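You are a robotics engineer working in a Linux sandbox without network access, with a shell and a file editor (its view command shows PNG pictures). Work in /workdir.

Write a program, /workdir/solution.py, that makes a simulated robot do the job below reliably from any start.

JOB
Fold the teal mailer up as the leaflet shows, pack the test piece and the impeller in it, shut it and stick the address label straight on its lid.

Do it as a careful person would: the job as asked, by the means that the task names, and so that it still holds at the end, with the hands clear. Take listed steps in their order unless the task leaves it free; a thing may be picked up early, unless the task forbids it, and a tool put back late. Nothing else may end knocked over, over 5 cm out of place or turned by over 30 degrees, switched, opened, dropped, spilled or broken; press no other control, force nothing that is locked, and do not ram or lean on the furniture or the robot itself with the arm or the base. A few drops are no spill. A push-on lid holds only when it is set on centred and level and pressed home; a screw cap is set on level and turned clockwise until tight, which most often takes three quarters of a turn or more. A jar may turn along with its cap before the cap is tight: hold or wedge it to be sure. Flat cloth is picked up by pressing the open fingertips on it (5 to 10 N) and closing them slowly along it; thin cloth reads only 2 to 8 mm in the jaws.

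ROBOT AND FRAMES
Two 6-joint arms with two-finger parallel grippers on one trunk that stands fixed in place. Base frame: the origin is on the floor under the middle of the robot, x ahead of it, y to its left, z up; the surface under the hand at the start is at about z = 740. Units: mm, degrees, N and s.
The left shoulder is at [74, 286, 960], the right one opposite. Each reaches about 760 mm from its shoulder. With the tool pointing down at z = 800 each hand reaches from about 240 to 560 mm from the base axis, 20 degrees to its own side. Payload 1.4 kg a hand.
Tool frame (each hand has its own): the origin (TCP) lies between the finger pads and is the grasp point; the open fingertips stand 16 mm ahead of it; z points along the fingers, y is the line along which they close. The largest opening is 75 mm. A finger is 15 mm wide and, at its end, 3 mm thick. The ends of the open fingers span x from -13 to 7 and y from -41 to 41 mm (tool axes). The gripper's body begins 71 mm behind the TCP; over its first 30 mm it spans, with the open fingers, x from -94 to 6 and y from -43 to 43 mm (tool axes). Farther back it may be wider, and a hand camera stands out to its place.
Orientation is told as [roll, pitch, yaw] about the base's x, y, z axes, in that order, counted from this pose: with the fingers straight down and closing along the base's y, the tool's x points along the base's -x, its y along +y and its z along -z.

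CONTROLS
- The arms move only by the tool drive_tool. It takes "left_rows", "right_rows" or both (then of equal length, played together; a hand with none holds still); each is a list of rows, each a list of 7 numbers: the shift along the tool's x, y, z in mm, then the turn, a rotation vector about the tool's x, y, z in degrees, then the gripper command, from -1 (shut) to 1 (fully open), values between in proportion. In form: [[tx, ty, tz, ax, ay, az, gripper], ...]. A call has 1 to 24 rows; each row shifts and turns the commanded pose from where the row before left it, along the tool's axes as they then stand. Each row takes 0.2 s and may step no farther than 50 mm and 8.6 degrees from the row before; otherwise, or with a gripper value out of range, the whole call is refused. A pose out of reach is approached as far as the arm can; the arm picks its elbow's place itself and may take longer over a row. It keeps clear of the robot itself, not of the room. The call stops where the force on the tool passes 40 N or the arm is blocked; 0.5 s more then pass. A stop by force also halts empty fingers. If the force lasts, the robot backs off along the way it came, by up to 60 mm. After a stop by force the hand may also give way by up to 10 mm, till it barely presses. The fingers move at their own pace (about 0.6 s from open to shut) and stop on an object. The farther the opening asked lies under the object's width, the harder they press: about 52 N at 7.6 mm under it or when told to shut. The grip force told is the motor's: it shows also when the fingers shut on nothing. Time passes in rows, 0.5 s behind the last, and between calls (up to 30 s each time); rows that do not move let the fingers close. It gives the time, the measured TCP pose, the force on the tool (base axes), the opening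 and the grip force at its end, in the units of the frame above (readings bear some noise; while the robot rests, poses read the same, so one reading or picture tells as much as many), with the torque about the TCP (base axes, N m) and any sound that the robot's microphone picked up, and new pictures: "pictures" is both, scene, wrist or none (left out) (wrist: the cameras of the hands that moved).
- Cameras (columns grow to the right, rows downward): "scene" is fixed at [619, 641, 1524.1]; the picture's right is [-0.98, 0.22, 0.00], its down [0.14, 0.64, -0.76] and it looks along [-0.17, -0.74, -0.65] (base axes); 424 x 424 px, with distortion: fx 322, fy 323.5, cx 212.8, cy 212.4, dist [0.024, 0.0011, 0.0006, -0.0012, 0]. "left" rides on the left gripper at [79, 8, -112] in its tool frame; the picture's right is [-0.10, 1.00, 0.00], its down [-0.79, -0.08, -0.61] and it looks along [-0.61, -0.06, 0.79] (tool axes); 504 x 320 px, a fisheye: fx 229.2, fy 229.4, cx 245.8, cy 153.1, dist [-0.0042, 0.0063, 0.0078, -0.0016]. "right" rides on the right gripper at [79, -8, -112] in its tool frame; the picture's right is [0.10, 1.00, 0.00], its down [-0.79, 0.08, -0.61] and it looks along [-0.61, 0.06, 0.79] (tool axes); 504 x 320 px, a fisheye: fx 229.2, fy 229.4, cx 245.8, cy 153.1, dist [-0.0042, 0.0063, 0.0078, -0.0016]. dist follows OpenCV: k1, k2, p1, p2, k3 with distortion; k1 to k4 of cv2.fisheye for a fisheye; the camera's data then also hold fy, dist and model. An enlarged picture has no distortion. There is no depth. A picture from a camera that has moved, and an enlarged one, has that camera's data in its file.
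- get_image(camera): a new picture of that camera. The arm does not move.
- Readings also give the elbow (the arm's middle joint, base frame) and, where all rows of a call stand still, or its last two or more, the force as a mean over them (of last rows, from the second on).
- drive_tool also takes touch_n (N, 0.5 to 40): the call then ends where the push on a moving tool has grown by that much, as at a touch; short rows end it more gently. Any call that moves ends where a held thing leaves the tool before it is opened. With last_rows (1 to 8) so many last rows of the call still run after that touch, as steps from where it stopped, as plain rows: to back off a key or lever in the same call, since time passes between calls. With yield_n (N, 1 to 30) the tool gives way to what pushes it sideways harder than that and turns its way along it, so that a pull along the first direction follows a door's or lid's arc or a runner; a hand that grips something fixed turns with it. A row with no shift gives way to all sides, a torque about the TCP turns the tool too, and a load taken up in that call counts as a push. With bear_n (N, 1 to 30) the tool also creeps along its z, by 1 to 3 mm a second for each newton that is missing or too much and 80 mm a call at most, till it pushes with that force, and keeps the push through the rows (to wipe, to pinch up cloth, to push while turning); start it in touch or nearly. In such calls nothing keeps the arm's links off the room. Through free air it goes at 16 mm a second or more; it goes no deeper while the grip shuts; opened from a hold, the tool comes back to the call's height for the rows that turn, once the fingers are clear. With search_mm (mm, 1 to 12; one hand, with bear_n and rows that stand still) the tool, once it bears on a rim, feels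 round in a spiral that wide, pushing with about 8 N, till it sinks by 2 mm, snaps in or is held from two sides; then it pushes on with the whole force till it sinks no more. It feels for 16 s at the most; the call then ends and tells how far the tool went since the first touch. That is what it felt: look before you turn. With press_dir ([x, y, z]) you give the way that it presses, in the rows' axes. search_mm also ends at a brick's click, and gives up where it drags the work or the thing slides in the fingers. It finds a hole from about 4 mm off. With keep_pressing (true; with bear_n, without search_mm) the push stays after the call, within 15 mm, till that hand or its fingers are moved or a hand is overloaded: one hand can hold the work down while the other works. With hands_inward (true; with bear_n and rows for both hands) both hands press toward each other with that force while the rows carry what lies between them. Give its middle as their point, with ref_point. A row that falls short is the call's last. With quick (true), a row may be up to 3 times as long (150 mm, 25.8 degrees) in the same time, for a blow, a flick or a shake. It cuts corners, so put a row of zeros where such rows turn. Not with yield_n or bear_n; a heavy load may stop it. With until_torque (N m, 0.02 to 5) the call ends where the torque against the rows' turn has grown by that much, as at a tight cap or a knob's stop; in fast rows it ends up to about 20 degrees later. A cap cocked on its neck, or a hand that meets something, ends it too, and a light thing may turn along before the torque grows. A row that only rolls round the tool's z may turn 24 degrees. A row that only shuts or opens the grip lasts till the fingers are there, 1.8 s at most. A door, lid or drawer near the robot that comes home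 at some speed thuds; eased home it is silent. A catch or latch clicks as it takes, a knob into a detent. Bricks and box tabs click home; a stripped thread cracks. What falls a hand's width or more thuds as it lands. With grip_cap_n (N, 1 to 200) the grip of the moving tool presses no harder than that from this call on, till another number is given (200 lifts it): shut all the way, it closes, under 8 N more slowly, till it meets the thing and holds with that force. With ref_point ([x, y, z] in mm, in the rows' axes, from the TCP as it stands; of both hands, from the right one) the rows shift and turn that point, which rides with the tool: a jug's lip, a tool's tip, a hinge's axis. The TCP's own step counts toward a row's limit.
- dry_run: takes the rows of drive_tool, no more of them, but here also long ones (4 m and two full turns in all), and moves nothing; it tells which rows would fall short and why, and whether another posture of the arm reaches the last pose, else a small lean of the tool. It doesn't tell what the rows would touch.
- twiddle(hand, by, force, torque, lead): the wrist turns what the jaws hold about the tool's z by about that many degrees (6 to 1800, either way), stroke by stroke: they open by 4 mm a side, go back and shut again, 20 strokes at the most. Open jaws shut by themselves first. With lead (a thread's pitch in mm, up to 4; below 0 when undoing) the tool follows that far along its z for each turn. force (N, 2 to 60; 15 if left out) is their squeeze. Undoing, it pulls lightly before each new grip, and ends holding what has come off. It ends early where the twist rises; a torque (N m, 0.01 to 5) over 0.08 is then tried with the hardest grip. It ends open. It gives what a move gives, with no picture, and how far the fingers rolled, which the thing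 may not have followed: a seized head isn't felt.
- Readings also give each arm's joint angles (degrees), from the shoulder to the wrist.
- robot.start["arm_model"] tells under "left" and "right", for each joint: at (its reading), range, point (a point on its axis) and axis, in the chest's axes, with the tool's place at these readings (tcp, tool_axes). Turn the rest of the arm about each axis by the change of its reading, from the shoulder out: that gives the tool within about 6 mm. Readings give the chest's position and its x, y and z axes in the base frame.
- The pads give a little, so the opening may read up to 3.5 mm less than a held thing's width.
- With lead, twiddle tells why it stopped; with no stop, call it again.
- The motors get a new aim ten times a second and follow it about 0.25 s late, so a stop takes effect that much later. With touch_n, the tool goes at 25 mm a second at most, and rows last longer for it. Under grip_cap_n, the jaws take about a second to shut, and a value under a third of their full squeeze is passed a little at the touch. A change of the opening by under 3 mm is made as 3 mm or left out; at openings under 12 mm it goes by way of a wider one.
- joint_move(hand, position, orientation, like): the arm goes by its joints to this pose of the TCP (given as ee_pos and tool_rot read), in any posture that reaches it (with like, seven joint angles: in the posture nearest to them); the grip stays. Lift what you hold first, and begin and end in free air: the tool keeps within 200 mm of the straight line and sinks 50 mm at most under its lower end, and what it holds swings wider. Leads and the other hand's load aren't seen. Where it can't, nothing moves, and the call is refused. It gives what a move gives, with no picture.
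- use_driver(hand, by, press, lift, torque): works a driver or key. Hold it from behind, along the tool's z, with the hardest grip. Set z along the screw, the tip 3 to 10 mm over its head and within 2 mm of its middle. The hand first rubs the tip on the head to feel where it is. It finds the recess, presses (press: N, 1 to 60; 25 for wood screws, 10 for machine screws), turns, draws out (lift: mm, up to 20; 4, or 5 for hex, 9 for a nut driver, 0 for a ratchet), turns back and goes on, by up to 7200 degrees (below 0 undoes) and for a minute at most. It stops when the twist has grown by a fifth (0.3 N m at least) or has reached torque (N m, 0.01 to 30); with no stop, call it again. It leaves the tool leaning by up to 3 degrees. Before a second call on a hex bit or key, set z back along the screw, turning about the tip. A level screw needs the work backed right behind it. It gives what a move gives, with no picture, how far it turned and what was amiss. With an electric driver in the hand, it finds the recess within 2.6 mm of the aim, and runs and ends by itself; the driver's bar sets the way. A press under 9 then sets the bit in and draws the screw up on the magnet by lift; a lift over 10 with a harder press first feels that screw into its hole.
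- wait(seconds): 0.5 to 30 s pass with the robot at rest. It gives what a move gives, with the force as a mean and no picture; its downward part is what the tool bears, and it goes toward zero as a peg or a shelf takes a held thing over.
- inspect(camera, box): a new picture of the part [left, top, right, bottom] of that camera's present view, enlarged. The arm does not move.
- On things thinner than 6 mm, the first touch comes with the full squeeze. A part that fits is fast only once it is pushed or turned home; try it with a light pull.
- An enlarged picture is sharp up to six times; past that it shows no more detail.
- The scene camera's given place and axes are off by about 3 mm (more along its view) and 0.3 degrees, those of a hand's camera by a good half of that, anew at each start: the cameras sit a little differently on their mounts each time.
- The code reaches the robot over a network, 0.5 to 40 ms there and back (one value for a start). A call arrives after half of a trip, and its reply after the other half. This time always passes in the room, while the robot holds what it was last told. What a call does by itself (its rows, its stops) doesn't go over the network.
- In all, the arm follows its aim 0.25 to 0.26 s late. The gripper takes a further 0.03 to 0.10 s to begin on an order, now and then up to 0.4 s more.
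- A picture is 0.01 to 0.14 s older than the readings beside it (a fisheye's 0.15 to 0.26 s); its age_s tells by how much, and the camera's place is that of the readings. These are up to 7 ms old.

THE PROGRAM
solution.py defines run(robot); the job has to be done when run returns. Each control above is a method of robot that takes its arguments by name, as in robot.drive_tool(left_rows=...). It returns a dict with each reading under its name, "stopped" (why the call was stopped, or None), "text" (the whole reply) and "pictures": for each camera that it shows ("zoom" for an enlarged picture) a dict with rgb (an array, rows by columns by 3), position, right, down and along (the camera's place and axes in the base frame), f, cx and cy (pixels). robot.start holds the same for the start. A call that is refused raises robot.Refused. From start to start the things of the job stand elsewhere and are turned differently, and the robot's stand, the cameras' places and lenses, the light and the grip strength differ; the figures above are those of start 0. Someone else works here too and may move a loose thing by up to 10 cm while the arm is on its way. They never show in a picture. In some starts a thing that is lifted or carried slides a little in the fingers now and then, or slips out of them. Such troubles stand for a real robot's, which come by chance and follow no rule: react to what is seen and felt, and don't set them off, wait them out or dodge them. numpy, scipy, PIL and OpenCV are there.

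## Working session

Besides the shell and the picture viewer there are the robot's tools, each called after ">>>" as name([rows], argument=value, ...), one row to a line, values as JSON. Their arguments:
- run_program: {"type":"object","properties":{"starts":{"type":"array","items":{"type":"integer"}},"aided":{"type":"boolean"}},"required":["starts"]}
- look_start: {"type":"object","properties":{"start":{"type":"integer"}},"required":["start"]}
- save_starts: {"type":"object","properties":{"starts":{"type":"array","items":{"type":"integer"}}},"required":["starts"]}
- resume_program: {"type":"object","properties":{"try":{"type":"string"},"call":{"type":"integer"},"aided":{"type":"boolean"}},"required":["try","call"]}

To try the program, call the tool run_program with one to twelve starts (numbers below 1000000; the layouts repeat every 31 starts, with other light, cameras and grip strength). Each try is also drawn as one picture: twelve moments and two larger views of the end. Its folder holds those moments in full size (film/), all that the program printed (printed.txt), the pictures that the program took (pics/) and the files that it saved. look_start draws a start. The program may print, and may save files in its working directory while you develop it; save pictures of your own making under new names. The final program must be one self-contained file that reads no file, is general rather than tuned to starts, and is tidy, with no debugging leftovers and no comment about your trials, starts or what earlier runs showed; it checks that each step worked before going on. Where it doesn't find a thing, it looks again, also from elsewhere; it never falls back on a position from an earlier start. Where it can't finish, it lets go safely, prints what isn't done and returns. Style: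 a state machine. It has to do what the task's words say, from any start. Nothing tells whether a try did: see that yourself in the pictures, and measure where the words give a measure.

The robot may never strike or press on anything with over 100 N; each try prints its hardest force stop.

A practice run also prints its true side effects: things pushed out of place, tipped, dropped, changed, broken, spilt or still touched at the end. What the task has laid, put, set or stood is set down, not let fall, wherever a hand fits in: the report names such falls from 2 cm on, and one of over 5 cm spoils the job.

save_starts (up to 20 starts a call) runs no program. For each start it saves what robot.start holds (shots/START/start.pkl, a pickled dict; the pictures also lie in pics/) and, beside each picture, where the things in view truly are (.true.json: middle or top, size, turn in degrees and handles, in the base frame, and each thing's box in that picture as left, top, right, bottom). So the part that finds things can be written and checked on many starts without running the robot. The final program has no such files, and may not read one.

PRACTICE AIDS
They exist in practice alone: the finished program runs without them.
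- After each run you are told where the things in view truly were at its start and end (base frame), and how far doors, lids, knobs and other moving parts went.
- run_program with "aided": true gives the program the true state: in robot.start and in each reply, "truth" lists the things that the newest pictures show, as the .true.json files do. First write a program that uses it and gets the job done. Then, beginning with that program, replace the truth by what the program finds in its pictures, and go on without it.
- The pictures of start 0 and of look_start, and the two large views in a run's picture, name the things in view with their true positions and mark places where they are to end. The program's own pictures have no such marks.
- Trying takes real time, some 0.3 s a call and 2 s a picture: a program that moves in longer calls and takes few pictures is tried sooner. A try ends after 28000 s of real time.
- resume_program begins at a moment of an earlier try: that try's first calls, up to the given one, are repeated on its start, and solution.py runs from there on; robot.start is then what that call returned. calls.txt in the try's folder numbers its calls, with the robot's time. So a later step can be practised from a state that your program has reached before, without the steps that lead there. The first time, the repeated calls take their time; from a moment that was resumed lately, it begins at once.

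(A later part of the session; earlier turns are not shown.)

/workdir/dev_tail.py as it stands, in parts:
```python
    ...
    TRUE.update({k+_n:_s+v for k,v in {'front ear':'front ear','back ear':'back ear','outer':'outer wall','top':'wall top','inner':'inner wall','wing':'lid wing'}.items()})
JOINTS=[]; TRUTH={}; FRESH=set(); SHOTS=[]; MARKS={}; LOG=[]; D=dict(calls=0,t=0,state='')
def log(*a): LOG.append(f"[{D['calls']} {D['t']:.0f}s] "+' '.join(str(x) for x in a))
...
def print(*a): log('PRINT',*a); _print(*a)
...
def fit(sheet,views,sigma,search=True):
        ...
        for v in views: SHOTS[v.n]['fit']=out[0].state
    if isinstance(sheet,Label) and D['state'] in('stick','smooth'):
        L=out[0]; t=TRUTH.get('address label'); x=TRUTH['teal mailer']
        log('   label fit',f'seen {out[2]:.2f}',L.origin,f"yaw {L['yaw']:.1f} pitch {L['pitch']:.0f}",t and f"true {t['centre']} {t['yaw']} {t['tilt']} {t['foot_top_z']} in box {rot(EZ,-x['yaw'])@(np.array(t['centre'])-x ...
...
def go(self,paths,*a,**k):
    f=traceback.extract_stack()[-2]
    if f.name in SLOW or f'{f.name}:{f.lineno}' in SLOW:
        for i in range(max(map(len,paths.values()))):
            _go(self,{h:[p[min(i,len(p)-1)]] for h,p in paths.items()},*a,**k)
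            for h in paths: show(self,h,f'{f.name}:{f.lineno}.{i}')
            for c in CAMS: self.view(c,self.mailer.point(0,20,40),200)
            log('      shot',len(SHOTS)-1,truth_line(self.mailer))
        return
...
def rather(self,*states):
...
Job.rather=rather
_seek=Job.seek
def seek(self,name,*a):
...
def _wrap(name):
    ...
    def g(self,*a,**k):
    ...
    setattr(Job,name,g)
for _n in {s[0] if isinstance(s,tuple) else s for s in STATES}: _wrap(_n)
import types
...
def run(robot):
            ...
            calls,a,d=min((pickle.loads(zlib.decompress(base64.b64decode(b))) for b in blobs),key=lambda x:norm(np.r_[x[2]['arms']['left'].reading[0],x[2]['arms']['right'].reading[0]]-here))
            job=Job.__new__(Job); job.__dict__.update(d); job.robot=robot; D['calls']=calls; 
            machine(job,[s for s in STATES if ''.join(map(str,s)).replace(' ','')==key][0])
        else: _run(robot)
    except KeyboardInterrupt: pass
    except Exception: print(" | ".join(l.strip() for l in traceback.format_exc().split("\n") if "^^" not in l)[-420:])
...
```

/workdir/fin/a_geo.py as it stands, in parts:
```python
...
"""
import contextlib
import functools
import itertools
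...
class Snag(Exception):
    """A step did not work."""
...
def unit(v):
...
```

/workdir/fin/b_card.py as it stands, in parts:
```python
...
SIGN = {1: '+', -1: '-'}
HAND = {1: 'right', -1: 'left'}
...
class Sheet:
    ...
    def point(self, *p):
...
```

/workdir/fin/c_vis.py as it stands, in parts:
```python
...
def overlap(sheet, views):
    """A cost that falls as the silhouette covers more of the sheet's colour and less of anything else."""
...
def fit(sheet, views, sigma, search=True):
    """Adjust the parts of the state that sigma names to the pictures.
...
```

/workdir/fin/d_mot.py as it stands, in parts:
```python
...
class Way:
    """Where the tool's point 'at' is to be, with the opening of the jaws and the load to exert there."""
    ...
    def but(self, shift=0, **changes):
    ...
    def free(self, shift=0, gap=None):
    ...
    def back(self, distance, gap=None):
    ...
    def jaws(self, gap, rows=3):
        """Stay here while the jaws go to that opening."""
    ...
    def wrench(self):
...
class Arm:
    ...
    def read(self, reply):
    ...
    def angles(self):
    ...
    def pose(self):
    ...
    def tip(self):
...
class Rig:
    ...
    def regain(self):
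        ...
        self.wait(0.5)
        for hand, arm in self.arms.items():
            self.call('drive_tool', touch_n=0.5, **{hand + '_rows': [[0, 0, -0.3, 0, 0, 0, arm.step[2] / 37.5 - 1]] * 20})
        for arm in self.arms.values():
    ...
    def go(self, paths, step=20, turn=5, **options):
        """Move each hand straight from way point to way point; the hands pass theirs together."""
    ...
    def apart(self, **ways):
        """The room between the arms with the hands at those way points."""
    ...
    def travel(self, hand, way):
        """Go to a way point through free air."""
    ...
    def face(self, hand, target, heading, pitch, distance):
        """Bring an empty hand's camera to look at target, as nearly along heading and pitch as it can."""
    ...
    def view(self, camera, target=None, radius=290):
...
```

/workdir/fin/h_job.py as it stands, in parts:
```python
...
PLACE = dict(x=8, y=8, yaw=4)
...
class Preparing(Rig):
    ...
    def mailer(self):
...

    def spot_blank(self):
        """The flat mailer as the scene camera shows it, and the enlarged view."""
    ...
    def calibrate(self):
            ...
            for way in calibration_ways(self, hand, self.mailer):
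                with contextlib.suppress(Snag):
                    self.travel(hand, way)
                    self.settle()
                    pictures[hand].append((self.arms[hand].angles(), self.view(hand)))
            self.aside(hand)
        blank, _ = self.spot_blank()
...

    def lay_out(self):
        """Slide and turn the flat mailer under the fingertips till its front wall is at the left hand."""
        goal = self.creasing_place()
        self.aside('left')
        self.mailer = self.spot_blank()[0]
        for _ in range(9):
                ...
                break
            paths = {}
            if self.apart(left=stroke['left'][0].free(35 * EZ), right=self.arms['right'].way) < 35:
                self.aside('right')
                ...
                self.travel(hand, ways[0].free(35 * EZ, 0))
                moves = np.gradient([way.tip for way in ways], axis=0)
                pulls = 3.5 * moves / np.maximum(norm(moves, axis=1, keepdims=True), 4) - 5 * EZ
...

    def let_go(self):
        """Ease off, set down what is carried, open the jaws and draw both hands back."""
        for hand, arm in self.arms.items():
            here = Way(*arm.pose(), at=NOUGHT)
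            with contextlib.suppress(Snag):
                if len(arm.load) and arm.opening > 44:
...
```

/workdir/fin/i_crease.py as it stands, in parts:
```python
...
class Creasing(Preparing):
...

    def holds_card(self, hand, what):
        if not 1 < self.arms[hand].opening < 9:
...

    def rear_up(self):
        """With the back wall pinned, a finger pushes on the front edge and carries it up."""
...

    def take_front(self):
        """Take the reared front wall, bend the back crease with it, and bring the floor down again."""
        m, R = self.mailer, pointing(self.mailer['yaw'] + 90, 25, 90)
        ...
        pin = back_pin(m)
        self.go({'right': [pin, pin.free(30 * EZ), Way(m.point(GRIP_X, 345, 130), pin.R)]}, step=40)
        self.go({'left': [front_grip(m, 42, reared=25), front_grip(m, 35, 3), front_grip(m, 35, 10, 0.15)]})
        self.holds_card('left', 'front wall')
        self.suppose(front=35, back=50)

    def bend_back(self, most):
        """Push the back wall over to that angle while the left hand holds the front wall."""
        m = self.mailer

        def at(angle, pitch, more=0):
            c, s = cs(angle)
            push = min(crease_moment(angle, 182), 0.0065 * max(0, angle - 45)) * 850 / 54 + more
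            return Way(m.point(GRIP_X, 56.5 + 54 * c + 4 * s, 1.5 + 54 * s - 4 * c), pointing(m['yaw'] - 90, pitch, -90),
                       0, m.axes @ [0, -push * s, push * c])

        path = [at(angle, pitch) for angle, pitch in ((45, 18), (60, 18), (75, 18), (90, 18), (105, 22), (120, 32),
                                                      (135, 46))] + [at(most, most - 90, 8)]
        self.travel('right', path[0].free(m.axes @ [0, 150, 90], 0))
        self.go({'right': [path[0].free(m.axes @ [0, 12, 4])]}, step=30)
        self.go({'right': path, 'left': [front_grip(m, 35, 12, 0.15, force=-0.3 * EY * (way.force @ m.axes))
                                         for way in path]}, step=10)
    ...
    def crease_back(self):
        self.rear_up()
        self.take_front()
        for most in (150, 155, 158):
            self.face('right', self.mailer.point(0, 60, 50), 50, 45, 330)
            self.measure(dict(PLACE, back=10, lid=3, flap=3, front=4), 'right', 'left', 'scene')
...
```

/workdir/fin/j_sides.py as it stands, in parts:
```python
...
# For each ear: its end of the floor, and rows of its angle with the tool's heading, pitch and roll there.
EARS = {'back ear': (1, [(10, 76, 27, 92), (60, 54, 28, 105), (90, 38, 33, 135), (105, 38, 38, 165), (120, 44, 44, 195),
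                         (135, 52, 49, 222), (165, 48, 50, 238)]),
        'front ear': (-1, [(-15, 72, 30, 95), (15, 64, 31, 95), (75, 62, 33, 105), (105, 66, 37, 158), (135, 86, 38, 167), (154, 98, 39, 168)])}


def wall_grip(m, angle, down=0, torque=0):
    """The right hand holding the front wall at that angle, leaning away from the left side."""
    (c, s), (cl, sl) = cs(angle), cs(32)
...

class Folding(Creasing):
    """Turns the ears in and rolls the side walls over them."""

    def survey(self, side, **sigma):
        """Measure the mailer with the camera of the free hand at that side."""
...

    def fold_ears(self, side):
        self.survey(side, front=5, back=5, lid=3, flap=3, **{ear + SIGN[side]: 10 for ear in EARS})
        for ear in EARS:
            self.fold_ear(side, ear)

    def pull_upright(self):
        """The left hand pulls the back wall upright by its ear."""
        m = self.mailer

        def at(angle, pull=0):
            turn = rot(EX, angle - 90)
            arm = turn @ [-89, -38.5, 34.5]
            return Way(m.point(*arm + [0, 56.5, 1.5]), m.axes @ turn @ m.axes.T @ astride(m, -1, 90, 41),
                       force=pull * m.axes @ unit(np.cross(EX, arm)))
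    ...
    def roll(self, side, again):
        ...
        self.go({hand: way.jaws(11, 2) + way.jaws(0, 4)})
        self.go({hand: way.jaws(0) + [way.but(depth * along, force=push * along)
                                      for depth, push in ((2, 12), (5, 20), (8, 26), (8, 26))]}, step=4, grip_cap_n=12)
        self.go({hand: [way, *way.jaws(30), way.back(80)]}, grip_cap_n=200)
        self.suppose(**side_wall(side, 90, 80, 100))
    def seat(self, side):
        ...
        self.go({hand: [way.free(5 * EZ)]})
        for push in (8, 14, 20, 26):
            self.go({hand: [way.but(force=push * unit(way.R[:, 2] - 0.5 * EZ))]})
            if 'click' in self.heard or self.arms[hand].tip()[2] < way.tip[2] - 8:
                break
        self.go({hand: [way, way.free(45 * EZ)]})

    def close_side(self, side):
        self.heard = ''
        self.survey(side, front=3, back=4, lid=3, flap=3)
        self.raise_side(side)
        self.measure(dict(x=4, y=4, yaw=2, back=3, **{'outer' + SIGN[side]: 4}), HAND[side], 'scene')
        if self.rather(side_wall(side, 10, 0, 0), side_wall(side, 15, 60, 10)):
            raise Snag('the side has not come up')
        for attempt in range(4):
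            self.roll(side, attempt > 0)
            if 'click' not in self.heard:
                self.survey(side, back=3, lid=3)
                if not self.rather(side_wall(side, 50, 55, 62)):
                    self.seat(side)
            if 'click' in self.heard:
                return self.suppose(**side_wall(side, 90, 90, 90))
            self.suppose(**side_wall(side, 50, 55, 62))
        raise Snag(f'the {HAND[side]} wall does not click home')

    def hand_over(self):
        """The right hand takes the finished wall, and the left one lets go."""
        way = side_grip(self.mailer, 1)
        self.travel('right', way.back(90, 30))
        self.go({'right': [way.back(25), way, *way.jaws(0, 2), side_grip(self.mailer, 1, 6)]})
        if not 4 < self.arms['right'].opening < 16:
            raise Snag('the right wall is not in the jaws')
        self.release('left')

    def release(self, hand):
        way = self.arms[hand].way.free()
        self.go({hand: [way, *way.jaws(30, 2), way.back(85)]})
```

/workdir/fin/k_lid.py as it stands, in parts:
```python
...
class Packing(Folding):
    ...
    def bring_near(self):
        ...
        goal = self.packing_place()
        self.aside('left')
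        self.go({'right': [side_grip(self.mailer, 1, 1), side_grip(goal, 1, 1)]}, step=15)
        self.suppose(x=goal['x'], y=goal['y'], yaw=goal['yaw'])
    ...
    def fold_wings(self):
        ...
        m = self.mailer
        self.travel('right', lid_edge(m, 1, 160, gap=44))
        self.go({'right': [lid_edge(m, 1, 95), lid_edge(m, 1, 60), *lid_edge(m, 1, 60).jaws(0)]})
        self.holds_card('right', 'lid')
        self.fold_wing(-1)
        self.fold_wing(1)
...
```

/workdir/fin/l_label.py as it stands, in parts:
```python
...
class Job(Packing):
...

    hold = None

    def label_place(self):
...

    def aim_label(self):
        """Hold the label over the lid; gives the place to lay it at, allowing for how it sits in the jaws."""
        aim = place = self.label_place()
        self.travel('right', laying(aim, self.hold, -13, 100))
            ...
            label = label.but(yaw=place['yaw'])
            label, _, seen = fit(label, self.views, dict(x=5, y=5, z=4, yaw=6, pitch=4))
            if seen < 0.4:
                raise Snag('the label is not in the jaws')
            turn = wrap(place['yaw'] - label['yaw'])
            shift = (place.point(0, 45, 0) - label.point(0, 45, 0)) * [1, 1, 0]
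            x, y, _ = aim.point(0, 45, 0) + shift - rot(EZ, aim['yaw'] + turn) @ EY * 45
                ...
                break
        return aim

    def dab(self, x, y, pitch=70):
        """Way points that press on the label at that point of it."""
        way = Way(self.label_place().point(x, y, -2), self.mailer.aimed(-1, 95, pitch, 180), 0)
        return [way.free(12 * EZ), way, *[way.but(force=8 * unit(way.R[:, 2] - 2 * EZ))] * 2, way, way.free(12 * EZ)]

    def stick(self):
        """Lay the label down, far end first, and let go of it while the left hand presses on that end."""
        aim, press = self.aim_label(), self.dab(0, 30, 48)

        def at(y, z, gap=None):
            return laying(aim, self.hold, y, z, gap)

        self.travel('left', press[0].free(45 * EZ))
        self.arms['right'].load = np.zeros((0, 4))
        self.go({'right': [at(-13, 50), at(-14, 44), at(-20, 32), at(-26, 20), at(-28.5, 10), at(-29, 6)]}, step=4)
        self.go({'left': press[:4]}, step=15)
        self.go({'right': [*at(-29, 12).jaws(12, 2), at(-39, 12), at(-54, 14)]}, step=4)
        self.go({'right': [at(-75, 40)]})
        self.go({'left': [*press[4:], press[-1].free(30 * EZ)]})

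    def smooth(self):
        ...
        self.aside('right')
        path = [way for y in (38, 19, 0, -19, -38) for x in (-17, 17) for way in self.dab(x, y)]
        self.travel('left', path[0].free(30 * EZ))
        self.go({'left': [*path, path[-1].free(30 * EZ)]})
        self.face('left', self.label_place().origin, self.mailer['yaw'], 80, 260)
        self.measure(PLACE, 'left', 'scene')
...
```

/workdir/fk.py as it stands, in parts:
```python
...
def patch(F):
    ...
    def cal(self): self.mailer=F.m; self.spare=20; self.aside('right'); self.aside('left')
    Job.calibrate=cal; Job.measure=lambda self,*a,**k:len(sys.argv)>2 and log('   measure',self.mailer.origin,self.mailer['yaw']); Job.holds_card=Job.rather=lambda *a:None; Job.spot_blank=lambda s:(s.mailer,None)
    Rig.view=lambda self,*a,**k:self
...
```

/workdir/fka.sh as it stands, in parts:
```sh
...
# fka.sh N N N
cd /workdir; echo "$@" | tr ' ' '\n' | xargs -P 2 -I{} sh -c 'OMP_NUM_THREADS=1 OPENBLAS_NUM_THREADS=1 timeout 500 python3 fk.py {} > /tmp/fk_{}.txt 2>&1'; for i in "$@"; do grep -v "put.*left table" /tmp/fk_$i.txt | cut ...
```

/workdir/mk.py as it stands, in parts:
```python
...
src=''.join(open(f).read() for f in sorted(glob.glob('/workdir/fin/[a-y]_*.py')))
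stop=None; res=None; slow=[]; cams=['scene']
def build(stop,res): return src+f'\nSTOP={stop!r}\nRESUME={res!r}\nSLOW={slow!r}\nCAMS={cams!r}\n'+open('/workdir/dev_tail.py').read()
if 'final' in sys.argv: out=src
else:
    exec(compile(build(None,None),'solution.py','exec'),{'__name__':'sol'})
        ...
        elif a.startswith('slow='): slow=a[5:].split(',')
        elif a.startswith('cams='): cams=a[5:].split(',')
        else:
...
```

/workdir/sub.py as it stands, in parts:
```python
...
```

```bash
cd /workdir; cp -r fin /tmp/fin_bak1; cat > /tmp/e1.py <<'EOF'
exec(open('/workdir/sub.py').read())
# ---- roll in stages
cut('j_', "        self.go({hand: way.jaws(0) + [way.but(depth", "        self.go({hand: [way, *way.jaws(30), way.back(80)]}",
'''        self.go({hand: way.jaws(0)}, grip_cap_n=12)
        with contextlib.suppress(Snag):
            for depth, push in ((2, 12), (5, 19), (8, 25)):
                if 'click' not in self.heard and self.arms[hand].tip()[2] > TABLE + 6:
                    self.go({hand: [way.but(depth * along, force=push * along)] * 2}, step=4)
''')
sub('j_', '''        for push in (8, 14, 20, 26):
            self.go({hand: [way.but(force=push * unit(way.R[:, 2] - 0.5 * EZ))]})
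            if 'click' in self.heard or self.arms[hand].tip()[2] < way.tip[2] - 8:
                break
''', '''        with contextlib.suppress(Snag):
            for push in (8, 14, 20, 26):
                if 'click' not in self.heard and self.arms[hand].tip()[2] > way.tip[2] - 8:
                    self.go({hand: [way.but(force=push * unit(way.R[:, 2] - 0.5 * EZ))]})
''')
cut('j_', "EARS = {", "def wall_grip", '''EARS = {'back ear': (1, [(10, 76, 27, 92), (60, 54, 28, 105), (90, 38, 33, 135), (105, 38, 38, 165),
                         (120, 44, 44, 195), (135, 52, 49, 222), (165, 48, 50, 238)]),
        'front ear': (-1, [(-15, 72, 30, 95), (15, 64, 31, 95), (75, 62, 33, 105), (105, 66, 37, 158),
                           (135, 86, 38, 167), (154, 98, 39, 168)])}


''')
cut('j_', "class Folding", "    def survey", '''def side_rests(side):
    """The shapes in which a side that is not locked comes to rest."""
    return [side_wall(side, *angles) for angles in ((0, 0, 0), (22, 0, 0), (50, 5, 4), (50, 55, 62), (90, 80, 100))]


def rests(panel, *angles):
    return [{panel: angle} for angle in angles]


def ear_rests(side):
    return [rests(ear + SIGN[side], -30, 0, 45, 90) for ear in EARS]


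class Folding(Creasing):
    """Turns the ears in and rolls the side walls over them; locked holds the sides that have clicked home."""

    locked = ()

    def rethink(self):
        """With both hands free, find out how the mailer lies and how far its panels have sprung back."""
        for hand in SIDE:
            self.aside(hand)
        target = self.mailer.point(0, 30, 40)
        views = [self.view('scene', target, 380)]
        views += [self.look(hand, target, -45 * SIDE[hand], 55, 380) for hand in SIDE]
        loose = [rests('back', 0, 25, 50, 70, 88), rests('front', 0, 15, 30, 50, 70, 90)] * (not self.locked)
        for side in set(HAND) - set(self.locked):
            loose += [side_rests(side), *ear_rests(side)]
        if not loose:
            loose = [rests('lid', 0, 25, 54, 70, 90), rests('flap', 0, 16, 55, 100),
                     rests('wing+', 0, 50, 100), rests('wing-', 0, 50, 100)]
        self.views, cost = views, overlap(self.mailer, views)
        for turns in ((0, 30, 60, 90, -30), (0,), (0,)):
            self.mailer = min((fit(self.mailer.but(yaw=self.mailer['yaw'] + turn), views, dict(x=40, y=40, yaw=15))[0]
                               for turn in turns), key=cost)
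            self.reconsider(*loose)
        self.mailer, _, seen = fit(self.mailer, views, dict(PLACE, **{name: 8 for group in loose for name in group[0]}))
        if seen < 0.3:
            raise Snag('the mailer is not as it should be')

''')
sub('j_', '''        self.aside('left')
        self.survey(1, front=8''', '''        if self.locked:
            return 'hand_over',
        self.aside('left')
        self.survey(1, front=8''')
cut('j_', "    def fold_ears(self, side)", "    def pull_upright", '''    def fold_ears(self, side):
        for _ in range(3):
            sigma = {ear + SIGN[side]: 10 for ear in EARS if self.mailer[ear + SIGN[side]] < 65}
            self.survey(side, front=5, back=5, lid=3, flap=3, **sigma)
            self.reconsider(side_rests(side), *ear_rests(side))
            ears = [ear for ear in EARS if self.mailer[ear + SIGN[side]] < 65]
            if not ears or self.mailer['outer' + SIGN[side]] > 35:
                return
            for ear in ears:
                self.fold_ear(side, ear)
        raise Snag(f'the {HAND[side]} ears do not stay in')

''')
cut('j_', "    def close_side(self, side)", "    def release", '''    def close_side(self, side):
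        if side in self.locked:
            return
        self.heard, outer = '', 'outer' + SIGN[side]
        self.survey(side, front=3, back=4, lid=3, flap=3)
        self.reconsider(side_rests(side))
        again = self.mailer[outer] > 35
        if not again:
            self.raise_side(side)
            self.measure(dict(x=4, y=4, yaw=2, back=3, **{outer: 4}), HAND[side], 'scene')
            if self.rather(side_wall(side, 10, 0, 0), side_wall(side, 15, 60, 10)):
                raise Snag('the side has not come up')
        try:
            for attempt in range(4):
                self.roll(side, again or attempt > 0)
                if 'click' not in self.heard:
                    self.survey(side, back=3, lid=3)
                    if not self.rather(side_wall(side, 50, 55, 62)):
                        self.seat(side)
                if 'click' in self.heard:
                    return
                self.suppose(**side_wall(side, 50, 55, 62))
        finally:
            if 'click' in self.heard:
                self.locked += side,
                self.suppose(**side_wall(side, 90, 90, 90))
        raise Snag(f'the {HAND[side]} wall does not click home')

    def take_wall(self, side):
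        hand, way = HAND[side], side_grip(self.mailer, side)
        self.travel(hand, way.back(90, 30))
        self.go({hand: [way.back(25), way, *way.jaws(0, 2), side_grip(self.mailer, side, 6)]})
        if not 4 < self.arms[hand].opening < 16:
            raise Snag(f'the {hand} wall is not in the jaws')

    def hand_over(self):
        """The right hand takes the finished wall, and the left one lets go."""
        self.take_wall(1)
        if self.holds('left'):
            self.release('left')

''')
# ---- creasing states
cut('i_', "    def holds_card", "    def rear_up", '''    def holds(self, hand):
        return 1 < self.arms[hand].opening < 16 or len(self.arms[hand].load) > 1

    def holds_card(self, hand, what):
        if not 1 < self.arms[hand].opening < 9:
            raise Snag(f'the {what} is not in the {hand} jaws')

''')
sub('i_', "    def take_front(self):\n", "    def rear_floor(self):\n")
sub('i_', '''        self.go({'right': [pin, pin.free(30 * EZ), Way(m.point(GRIP_X, 345, 130), pin.R)]}, step=40)
        self.go({'left': [front_grip(m, 42, reared=25), front_grip(m, 35, 3), front_grip(m, 35, 10, 0.15)]})
        self.holds_card('left', 'front wall')
        self.suppose(front=35, back=50)
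''', '''        self.go({'right': [pin, pin.free(30 * EZ), Way(m.point(GRIP_X, 345, 130), pin.R)]}, step=40)
        self.go({'left': [front_grip(m, 42, reared=25)]})
        self.suppose(back=50)

    def take_front(self):
        """The left hand takes the front wall; one that has been bent before stands high enough for that."""
        m = self.mailer
        if m['back'] < 30:
            self.rear_up()
            self.rear_floor()
        else:
            angle = max(m['front'], 27)
            path = [front_grip(m, angle, depth=depth, under=depth * np.radians(m['front'] - angle))
                    for depth in (115, 75, 45, 22)]
            self.travel('left', path[0].free(30 * EZ, 20))
            self.go({'left': [*path, *path[-1].jaws(0)]})
        self.go({'left': [front_grip(m, 35, 3), front_grip(m, 35, 10, 0.15)]})
        self.holds_card('left', 'front wall')
        self.suppose(front=35)
''')
sub('i_', '''        self.rear_up()
        self.take_front()
        for most in (150, 155, 158):
''', '''        for most in (150, 155, 158):
''')
# ---- preparing
sub('h_', '''    def spot_blank(self):''', '''    def reconsider(self, *groups):
        """Take from each group of states the one that agrees best with the last pictures, if it clearly does."""
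        cost = overlap(self.mailer, self.views)
        for states in groups:
            best = min((self.mailer.but(**state) for state in states), key=cost)
            if cost(best) < cost(self.mailer) - 250:
                self.mailer = best

    def spot_blank(self):''')
sub('h_', '''    def lay_out(self):''', '''    def gather(self, ways):
        """Bring both hands to their way points, in whichever order leaves them a free way."""
        if self.apart(left=ways['left'], right=self.arms['right'].way) < 35:
            self.aside('right')
        try:
            for hand in SIDE:
                self.travel(hand, ways[hand])
        except Snag:
            self.aside('left')
            for hand in reversed(SIDE):
                self.travel(hand, ways[hand])

    def lay_out(self):''')
sub('h_', '''        goal = self.creasing_place()
        self.aside('left')
''', '''        if self.mailer['back'] > 30:
            return
        goal = self.creasing_place()
        self.aside('left')
''')
cut('h_', "            paths = {}\n", "                moves = np.gradient", '''            self.gather({hand: ways[0].free(35 * EZ, 0) for hand, ways in stroke.items()})
            paths = {}
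            for hand, ways in stroke.items():
''')
cut('h_', "    def let_go(self)", "            here = Way(*arm.pose(), at=NOUGHT)\n", '''    def let_go(self, *hands):
        """Ease off, set down what is carried, open the jaws and draw those hands back."""
        for hand, arm in zip(hands, map(self.arms.get, hands)):
''')
sub('h_', '''        for hand, arm in self.arms.items():
            for way in (arm.way.back(70)''', '''        for hand, arm in zip(hands, map(self.arms.get, hands)):
            for way in (arm.way.back(70)''')
# ---- lid
sub('k_', '''        self.travel('right', lid_edge(m, 1, 160, gap=44))
        self.go({'right': [lid_edge(m, 1, 95), lid_edge(m, 1, 60), *lid_edge(m, 1, 60).jaws(0)]})
        self.holds_card('right', 'lid')
''', '''        if m['lid'] > 80:
            return 'press_lid',
        if m['wing+'] < 25:
            self.travel('right', lid_edge(m, 1, 160, gap=44))
            self.go({'right': [lid_edge(m, 1, 95), lid_edge(m, 1, 60), *lid_edge(m, 1, 60).jaws(0)]})
            self.holds_card('right', 'lid')
        else:
            self.take_wall(-1)
            self.fold_wing(1)
            self.release('left')
''')
# ---- label
cut('l_', "    def aim_label(self):", "        aim = place = self.label_place()", '''    def aim_label(self):
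        """Hold the label over the lid, and work out where to lay it, allowing for how it sits in the jaws."""
''')
sub('l_', '''                break
        return aim
''', '''                break
        self.aim = aim
''')
sub('l_', "    hold = None\n", "    hold = aim = None\n")
sub('l_', '''        return [way.free(12 * EZ), way, *[way.but(force=8 * unit(way.R[:, 2] - 2 * EZ))] * 2, way, way.free(12 * EZ)]
''', '''        down = [way.free(18 * EZ), way.free(17 * EZ), way, way.but(force=8 * unit(way.R[:, 2] - 2 * EZ))]
        return down + down[::-1]
''')
sub('l_', "        aim, press = self.aim_label(), self.dab(0, 30, 48)\n", "        press = self.dab(0, 30, 48)\n")
sub('l_', "            return laying(aim, self.hold, y, z, gap)\n", "            return laying(self.aim, self.hold, y, z, gap)\n")
sub('l_', "press[0].free(45 * EZ)", "press[0].free(40 * EZ)")
sub('l_', "press[:4]", "press[:5]")
sub('l_', "[*press[4:], press[-1].free(30 * EZ)]", "[*press[5:], press[-1].free(25 * EZ)]")
cut('l_', "        path = [way for y in (38", "        self.face('left', self.label_place().origin", '''        dabs = [self.dab(x, y) for y in (38, 19, 0, -19, -38) for x in (17, -17)]
        self.travel('left', dabs[0][0].free(25 * EZ))
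        for dab in dabs:
            with contextlib.suppress(Snag):
                self.go({'left': dab})
        self.go({'left': [dabs[-1][-1].free(25 * EZ)]})
''')
EOF
python3 /tmp/e1.py; sed -n '/def shut/,$p' fin/k_lid.py
```

```text
    def shut(self):
        """Lead the flap in behind the front wall, and press the lid down."""
        m = self.mailer

        def at(lid, gap, push=3):
            (R, t), axes = m.but(lid=lid).frames()['lid'], over_corner(m, 64)
            return Way(R @ [0, 192, 0] + t, axes, gap, push * R[:, 2], finger(axes, m.axes[:, 1], gap))

        self.go({'left': [corner_grip(m, lid, force=-2 * EZ) for lid in (50, 57, 64)]})
        self.go({'left': [at(65, 44), at(66, 52), at(68, 60), at(70, 66)]}, grip_cap_n=200)
        self.go({'left': [at(78, 66, 4), at(86, 66, 5), at(90, 66, 6), at(90, 66, 10)]})
        down = self.arms['left'].tip()[2] < TABLE + LID_TOP + 3
        self.go({'left': [at(90, 66, 0), at(90, 66, 0).free(60 * EZ)]})
        self.suppose(lid=90, flap=90, **{'wing' + sign: 90 for sign in SIGN.values()})
        self.survey(-1)
        if not down or self.rather(dict(lid=54, flap=16), dict(lid=70, flap=100)):
            raise Snag('the lid has not gone home')
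```

```bash
cd /workdir; cat > /tmp/e2.py <<'EOF'
exec(open('/workdir/sub.py').read())
sub('k_', "return 'press_lid',", "return 'turn',")
sub('i_', " or len(self.arms[hand].load) > 1", "")
sub('a_', "import contextlib\n", "import collections\nimport contextlib\n")
sub('l_', '''            label, _, seen = fit(label, self.views, dict(x=5, y=5, z=4, yaw=6, pitch=4))
            if seen < 0.4:
''', '''            label, _, seen = fit(label, self.views, dict(x=5, y=5, z=4, yaw=6, pitch=4))
            if seen < 0.4:
                label, _, seen = fit(label, self.views, dict(x=15, y=15, z=12, yaw=20, pitch=15, roll=10))
            if seen < 0.35:
''')
sub('l_', '''        for hand in SIDE:
            self.aside(hand)
''', '''        for hand in SIDE:
            with contextlib.suppress(Snag):
                self.aside(hand)
''')
open('/workdir/fin/y_run.py','w').write('''# ------------------------------------------------------- the state machine

# After a snag both hands let go and the state is tried again, or its fallback once the mailer has been looked over.
# A holder that still has the mailer may keep it; then the work goes on from retry.
Step = collections.namedtuple('Step', 'aim fallback holder retry', defaults=[None] * 3)

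STATES = {
    ('calibrate',): Step('calibrate on the flat mailer'),
    ('find_things',): Step('find the parts and the label'),
    ('park', 'test piece'): Step('move the test piece out of the way'),
    ('park', 'impeller'): Step('move the impeller out of the way'),
    ('lay_out',): Step('lay the flat mailer out'),
    ('take_front',): Step('take the front wall', ('lay_out',)),
    ('crease_back',): Step('fold the back wall up', ('take_front',), 'left'),
    ('bring_round',): Step('fold the front wall up', ('take_front',)),
    ('take',): Step('hold the front wall upright', ('take',)),
    ('fold_ears', -1): Step('turn the left ears in', ('take',), 'right'),
    ('clasp',): Step('hold the left ears', ('take',), 'right', ('fold_ears', -1)),
    ('fold_ears', 1): Step('turn the right ears in', ('take',), 'left'),
    ('close_side', 1): Step('roll the right wall', ('take',), 'left', ('fold_ears', 1)),
    ('hand_over',): Step('hold the right wall', ('hand_over',)),
    ('close_side', -1): Step('roll the left wall', ('hand_over',), 'right'),
    ('bring_near',): Step('bring the mailer near', ('hand_over',)),
    ('pack', 'test piece'): Step('pack the test piece'),
    ('pack', 'impeller'): Step('pack the impeller'),
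    ('fold_wings',): Step('turn the wings in', ('fold_wings',)),
    ('fold_flap',): Step('turn the flap in', ('fold_wings',), 'right'),
    ('shut',): Step('shut the lid', ('fold_wings',)),
    ('turn',): Step('turn the mailer', ('turn',)),
    ('peel',): Step('peel the label off'),
    ('aim_label',): Step('bring the label over the lid', ('peel',)),
    ('stick',): Step('lay the label on the lid', ('smooth',)),
    ('smooth',): Step('press the label on straight'),
}


def machine(job, state):
    order, snags, unsure = list(STATES), collections.Counter(), False
    following = dict(zip(order, order[1:]))
    while state and snags[state] < 6:
        step, ways = STATES[state], {hand: arm.way for hand, arm in job.arms.items()}
        try:
            if unsure:
                job.rethink()
                unsure = False
            state = getattr(job, state[0])(*state[1:]) or following.get(state)
        except (Snag, ValueError, ArithmeticError, cv2.error) as snag:
            print(f'Trying to {step.aim}: {snag}')
            snags[state] += 1
            if step.holder and snags[state] % 2 and job.holds(step.holder):
                job.let_go(OTHER[step.holder])
                with contextlib.suppress(Snag):
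                    job.go({step.holder: [ways[step.holder].but()]})
                state = step.retry or state
            else:
                job.let_go(*SIDE)
                if snags[state] < 6:
                    state, unsure = step.fallback or state, bool(step.fallback)
    job.finish()
    if state:
        print('Not done:', ', '.join(STATES[left].aim for left in order[order.index(state):]))


def run(robot):
    machine(Job(robot), ('calibrate',))
''')
# harness: injected snags, rethink as a state, old marks
sub('dev_tail.py', "for _n in {s[0] if isinstance(s,tuple) else s for s in STATES}: _wrap(_n)", "for _n in {s[0] for s in STATES}|{'rethink'}: _wrap(_n)")
sub('dev_tail.py', "job.robot=robot; D['calls']=calls; ", "job.robot=robot; D['calls']=calls\n            for a in job.arms.values():\n                if not hasattr(a,'step'): a.step=(a.angles(),a.way.wrench(),a.gap)\n            if 'locked' not in d: job.locked=tuple(s for s in (1,-1) if 'mailer' in job.things and job.mailer['top'+SIGN[s]]==90)")
sub('dev_tail.py', "    f=traceback.extract_stack()[-2]\n    if f.name in SLOW", '''    f=traceback.extract_stack()[-2]
    COUNT[f.name]=COUNT.get(f.name,0)+1
    for key,extra in ((f'{f.name}#{COUNT[f.name]}',0),(f'{f.name}#{COUNT[f.name]}!',1)):
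        if key in INJECT:
            if extra: self.let_go(*SIDE)
            raise Snag('injected '+key)
    if f.name in SLOW''')
sub('dev_tail.py', "JOINTS=[];", "COUNT={}; JOINTS=[];")
sub('dev_tail.py', "_seek=Job.seek", '''_rc=Job.reconsider
def reconsider(self,*groups):
    cost=overlap(self.mailer,self.views); c=cost(self.mailer)
    log('   reconsider',' | '.join(f"{list(g[0])[0]} "+' '.join(f'{round(cost(self.mailer.but(**s))-c)}' for s in g) for g in groups)); return _rc(self,*groups)
Job.reconsider=reconsider
_seek=Job.seek''')
sub('mk.py', "stop=None; res=None;", "inject=[]; stop=None; res=None;")
sub('mk.py', "CAMS={cams!r}\\n", "CAMS={cams!r}\\nINJECT={inject!r}\\n")
sub('mk.py', "        elif a.startswith('cams=')", "        elif a.startswith('inject='): inject=a[7:].split(',')\n        elif a.startswith('cams=')")
sub('fk.py', "Job.holds_card=Job.rather=lambda *a:None", "Job.holds_card=Job.rather=Job.reconsider=lambda *a:None")
sub('dev_tail.py', "D['state'] in('stick','smooth')", "D['state'] in('aim_label','smooth')")
sub('dev_tail.py', "t=TRUTH.get('address label'); x=TRUTH['teal mailer']", "t=TRUTH.get('address label'); x=TRUTH.get('teal mailer')")
EOF
python3 /tmp/e2.py; python3 mk.py && ./fka.sh 7 21
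```

```text
2230 lines
--- 7 robot 540 cpu 49 calls 206
[1 1s] heard click
[2 3s] heard click
[3 4s] heard click
[4 6s] heard click
[5 6s] heard click
--- 21 robot 545 cpu 47 calls 209
[1 2s] heard click
[2 4s] heard click
[3 6s] heard click
[4 8s] heard click
[5 8s] heard click
```

```bash
cd /workdir; sed -i 's/grep -v "put.\*left table"/grep -vE "put.*left table|heard"/' fka.sh; for i in 7 21; do grep -vE "heard|put.*left table" /tmp/fk_$i.txt | cut -c1-200 | head; done; python3 mk.py
```

```text
--- 7 robot 540 cpu 49 calls 206
[177 462s]    grip [[ 0. -0.  1.]
 [ 0.  1.  0.]] 55
[179 469s]   ! peel 1962 right feeder -2
[184 482s]   ! stick 2003 arms 8
--- 21 robot 545 cpu 47 calls 209
[179 466s]    grip [[ 0. -0.  1.]
 [ 0.  1.  0.]] 55
[181 472s]   ! peel 1962 right feeder -2
[186 488s]   ! stick 2003 arms 8
2230 lines
```

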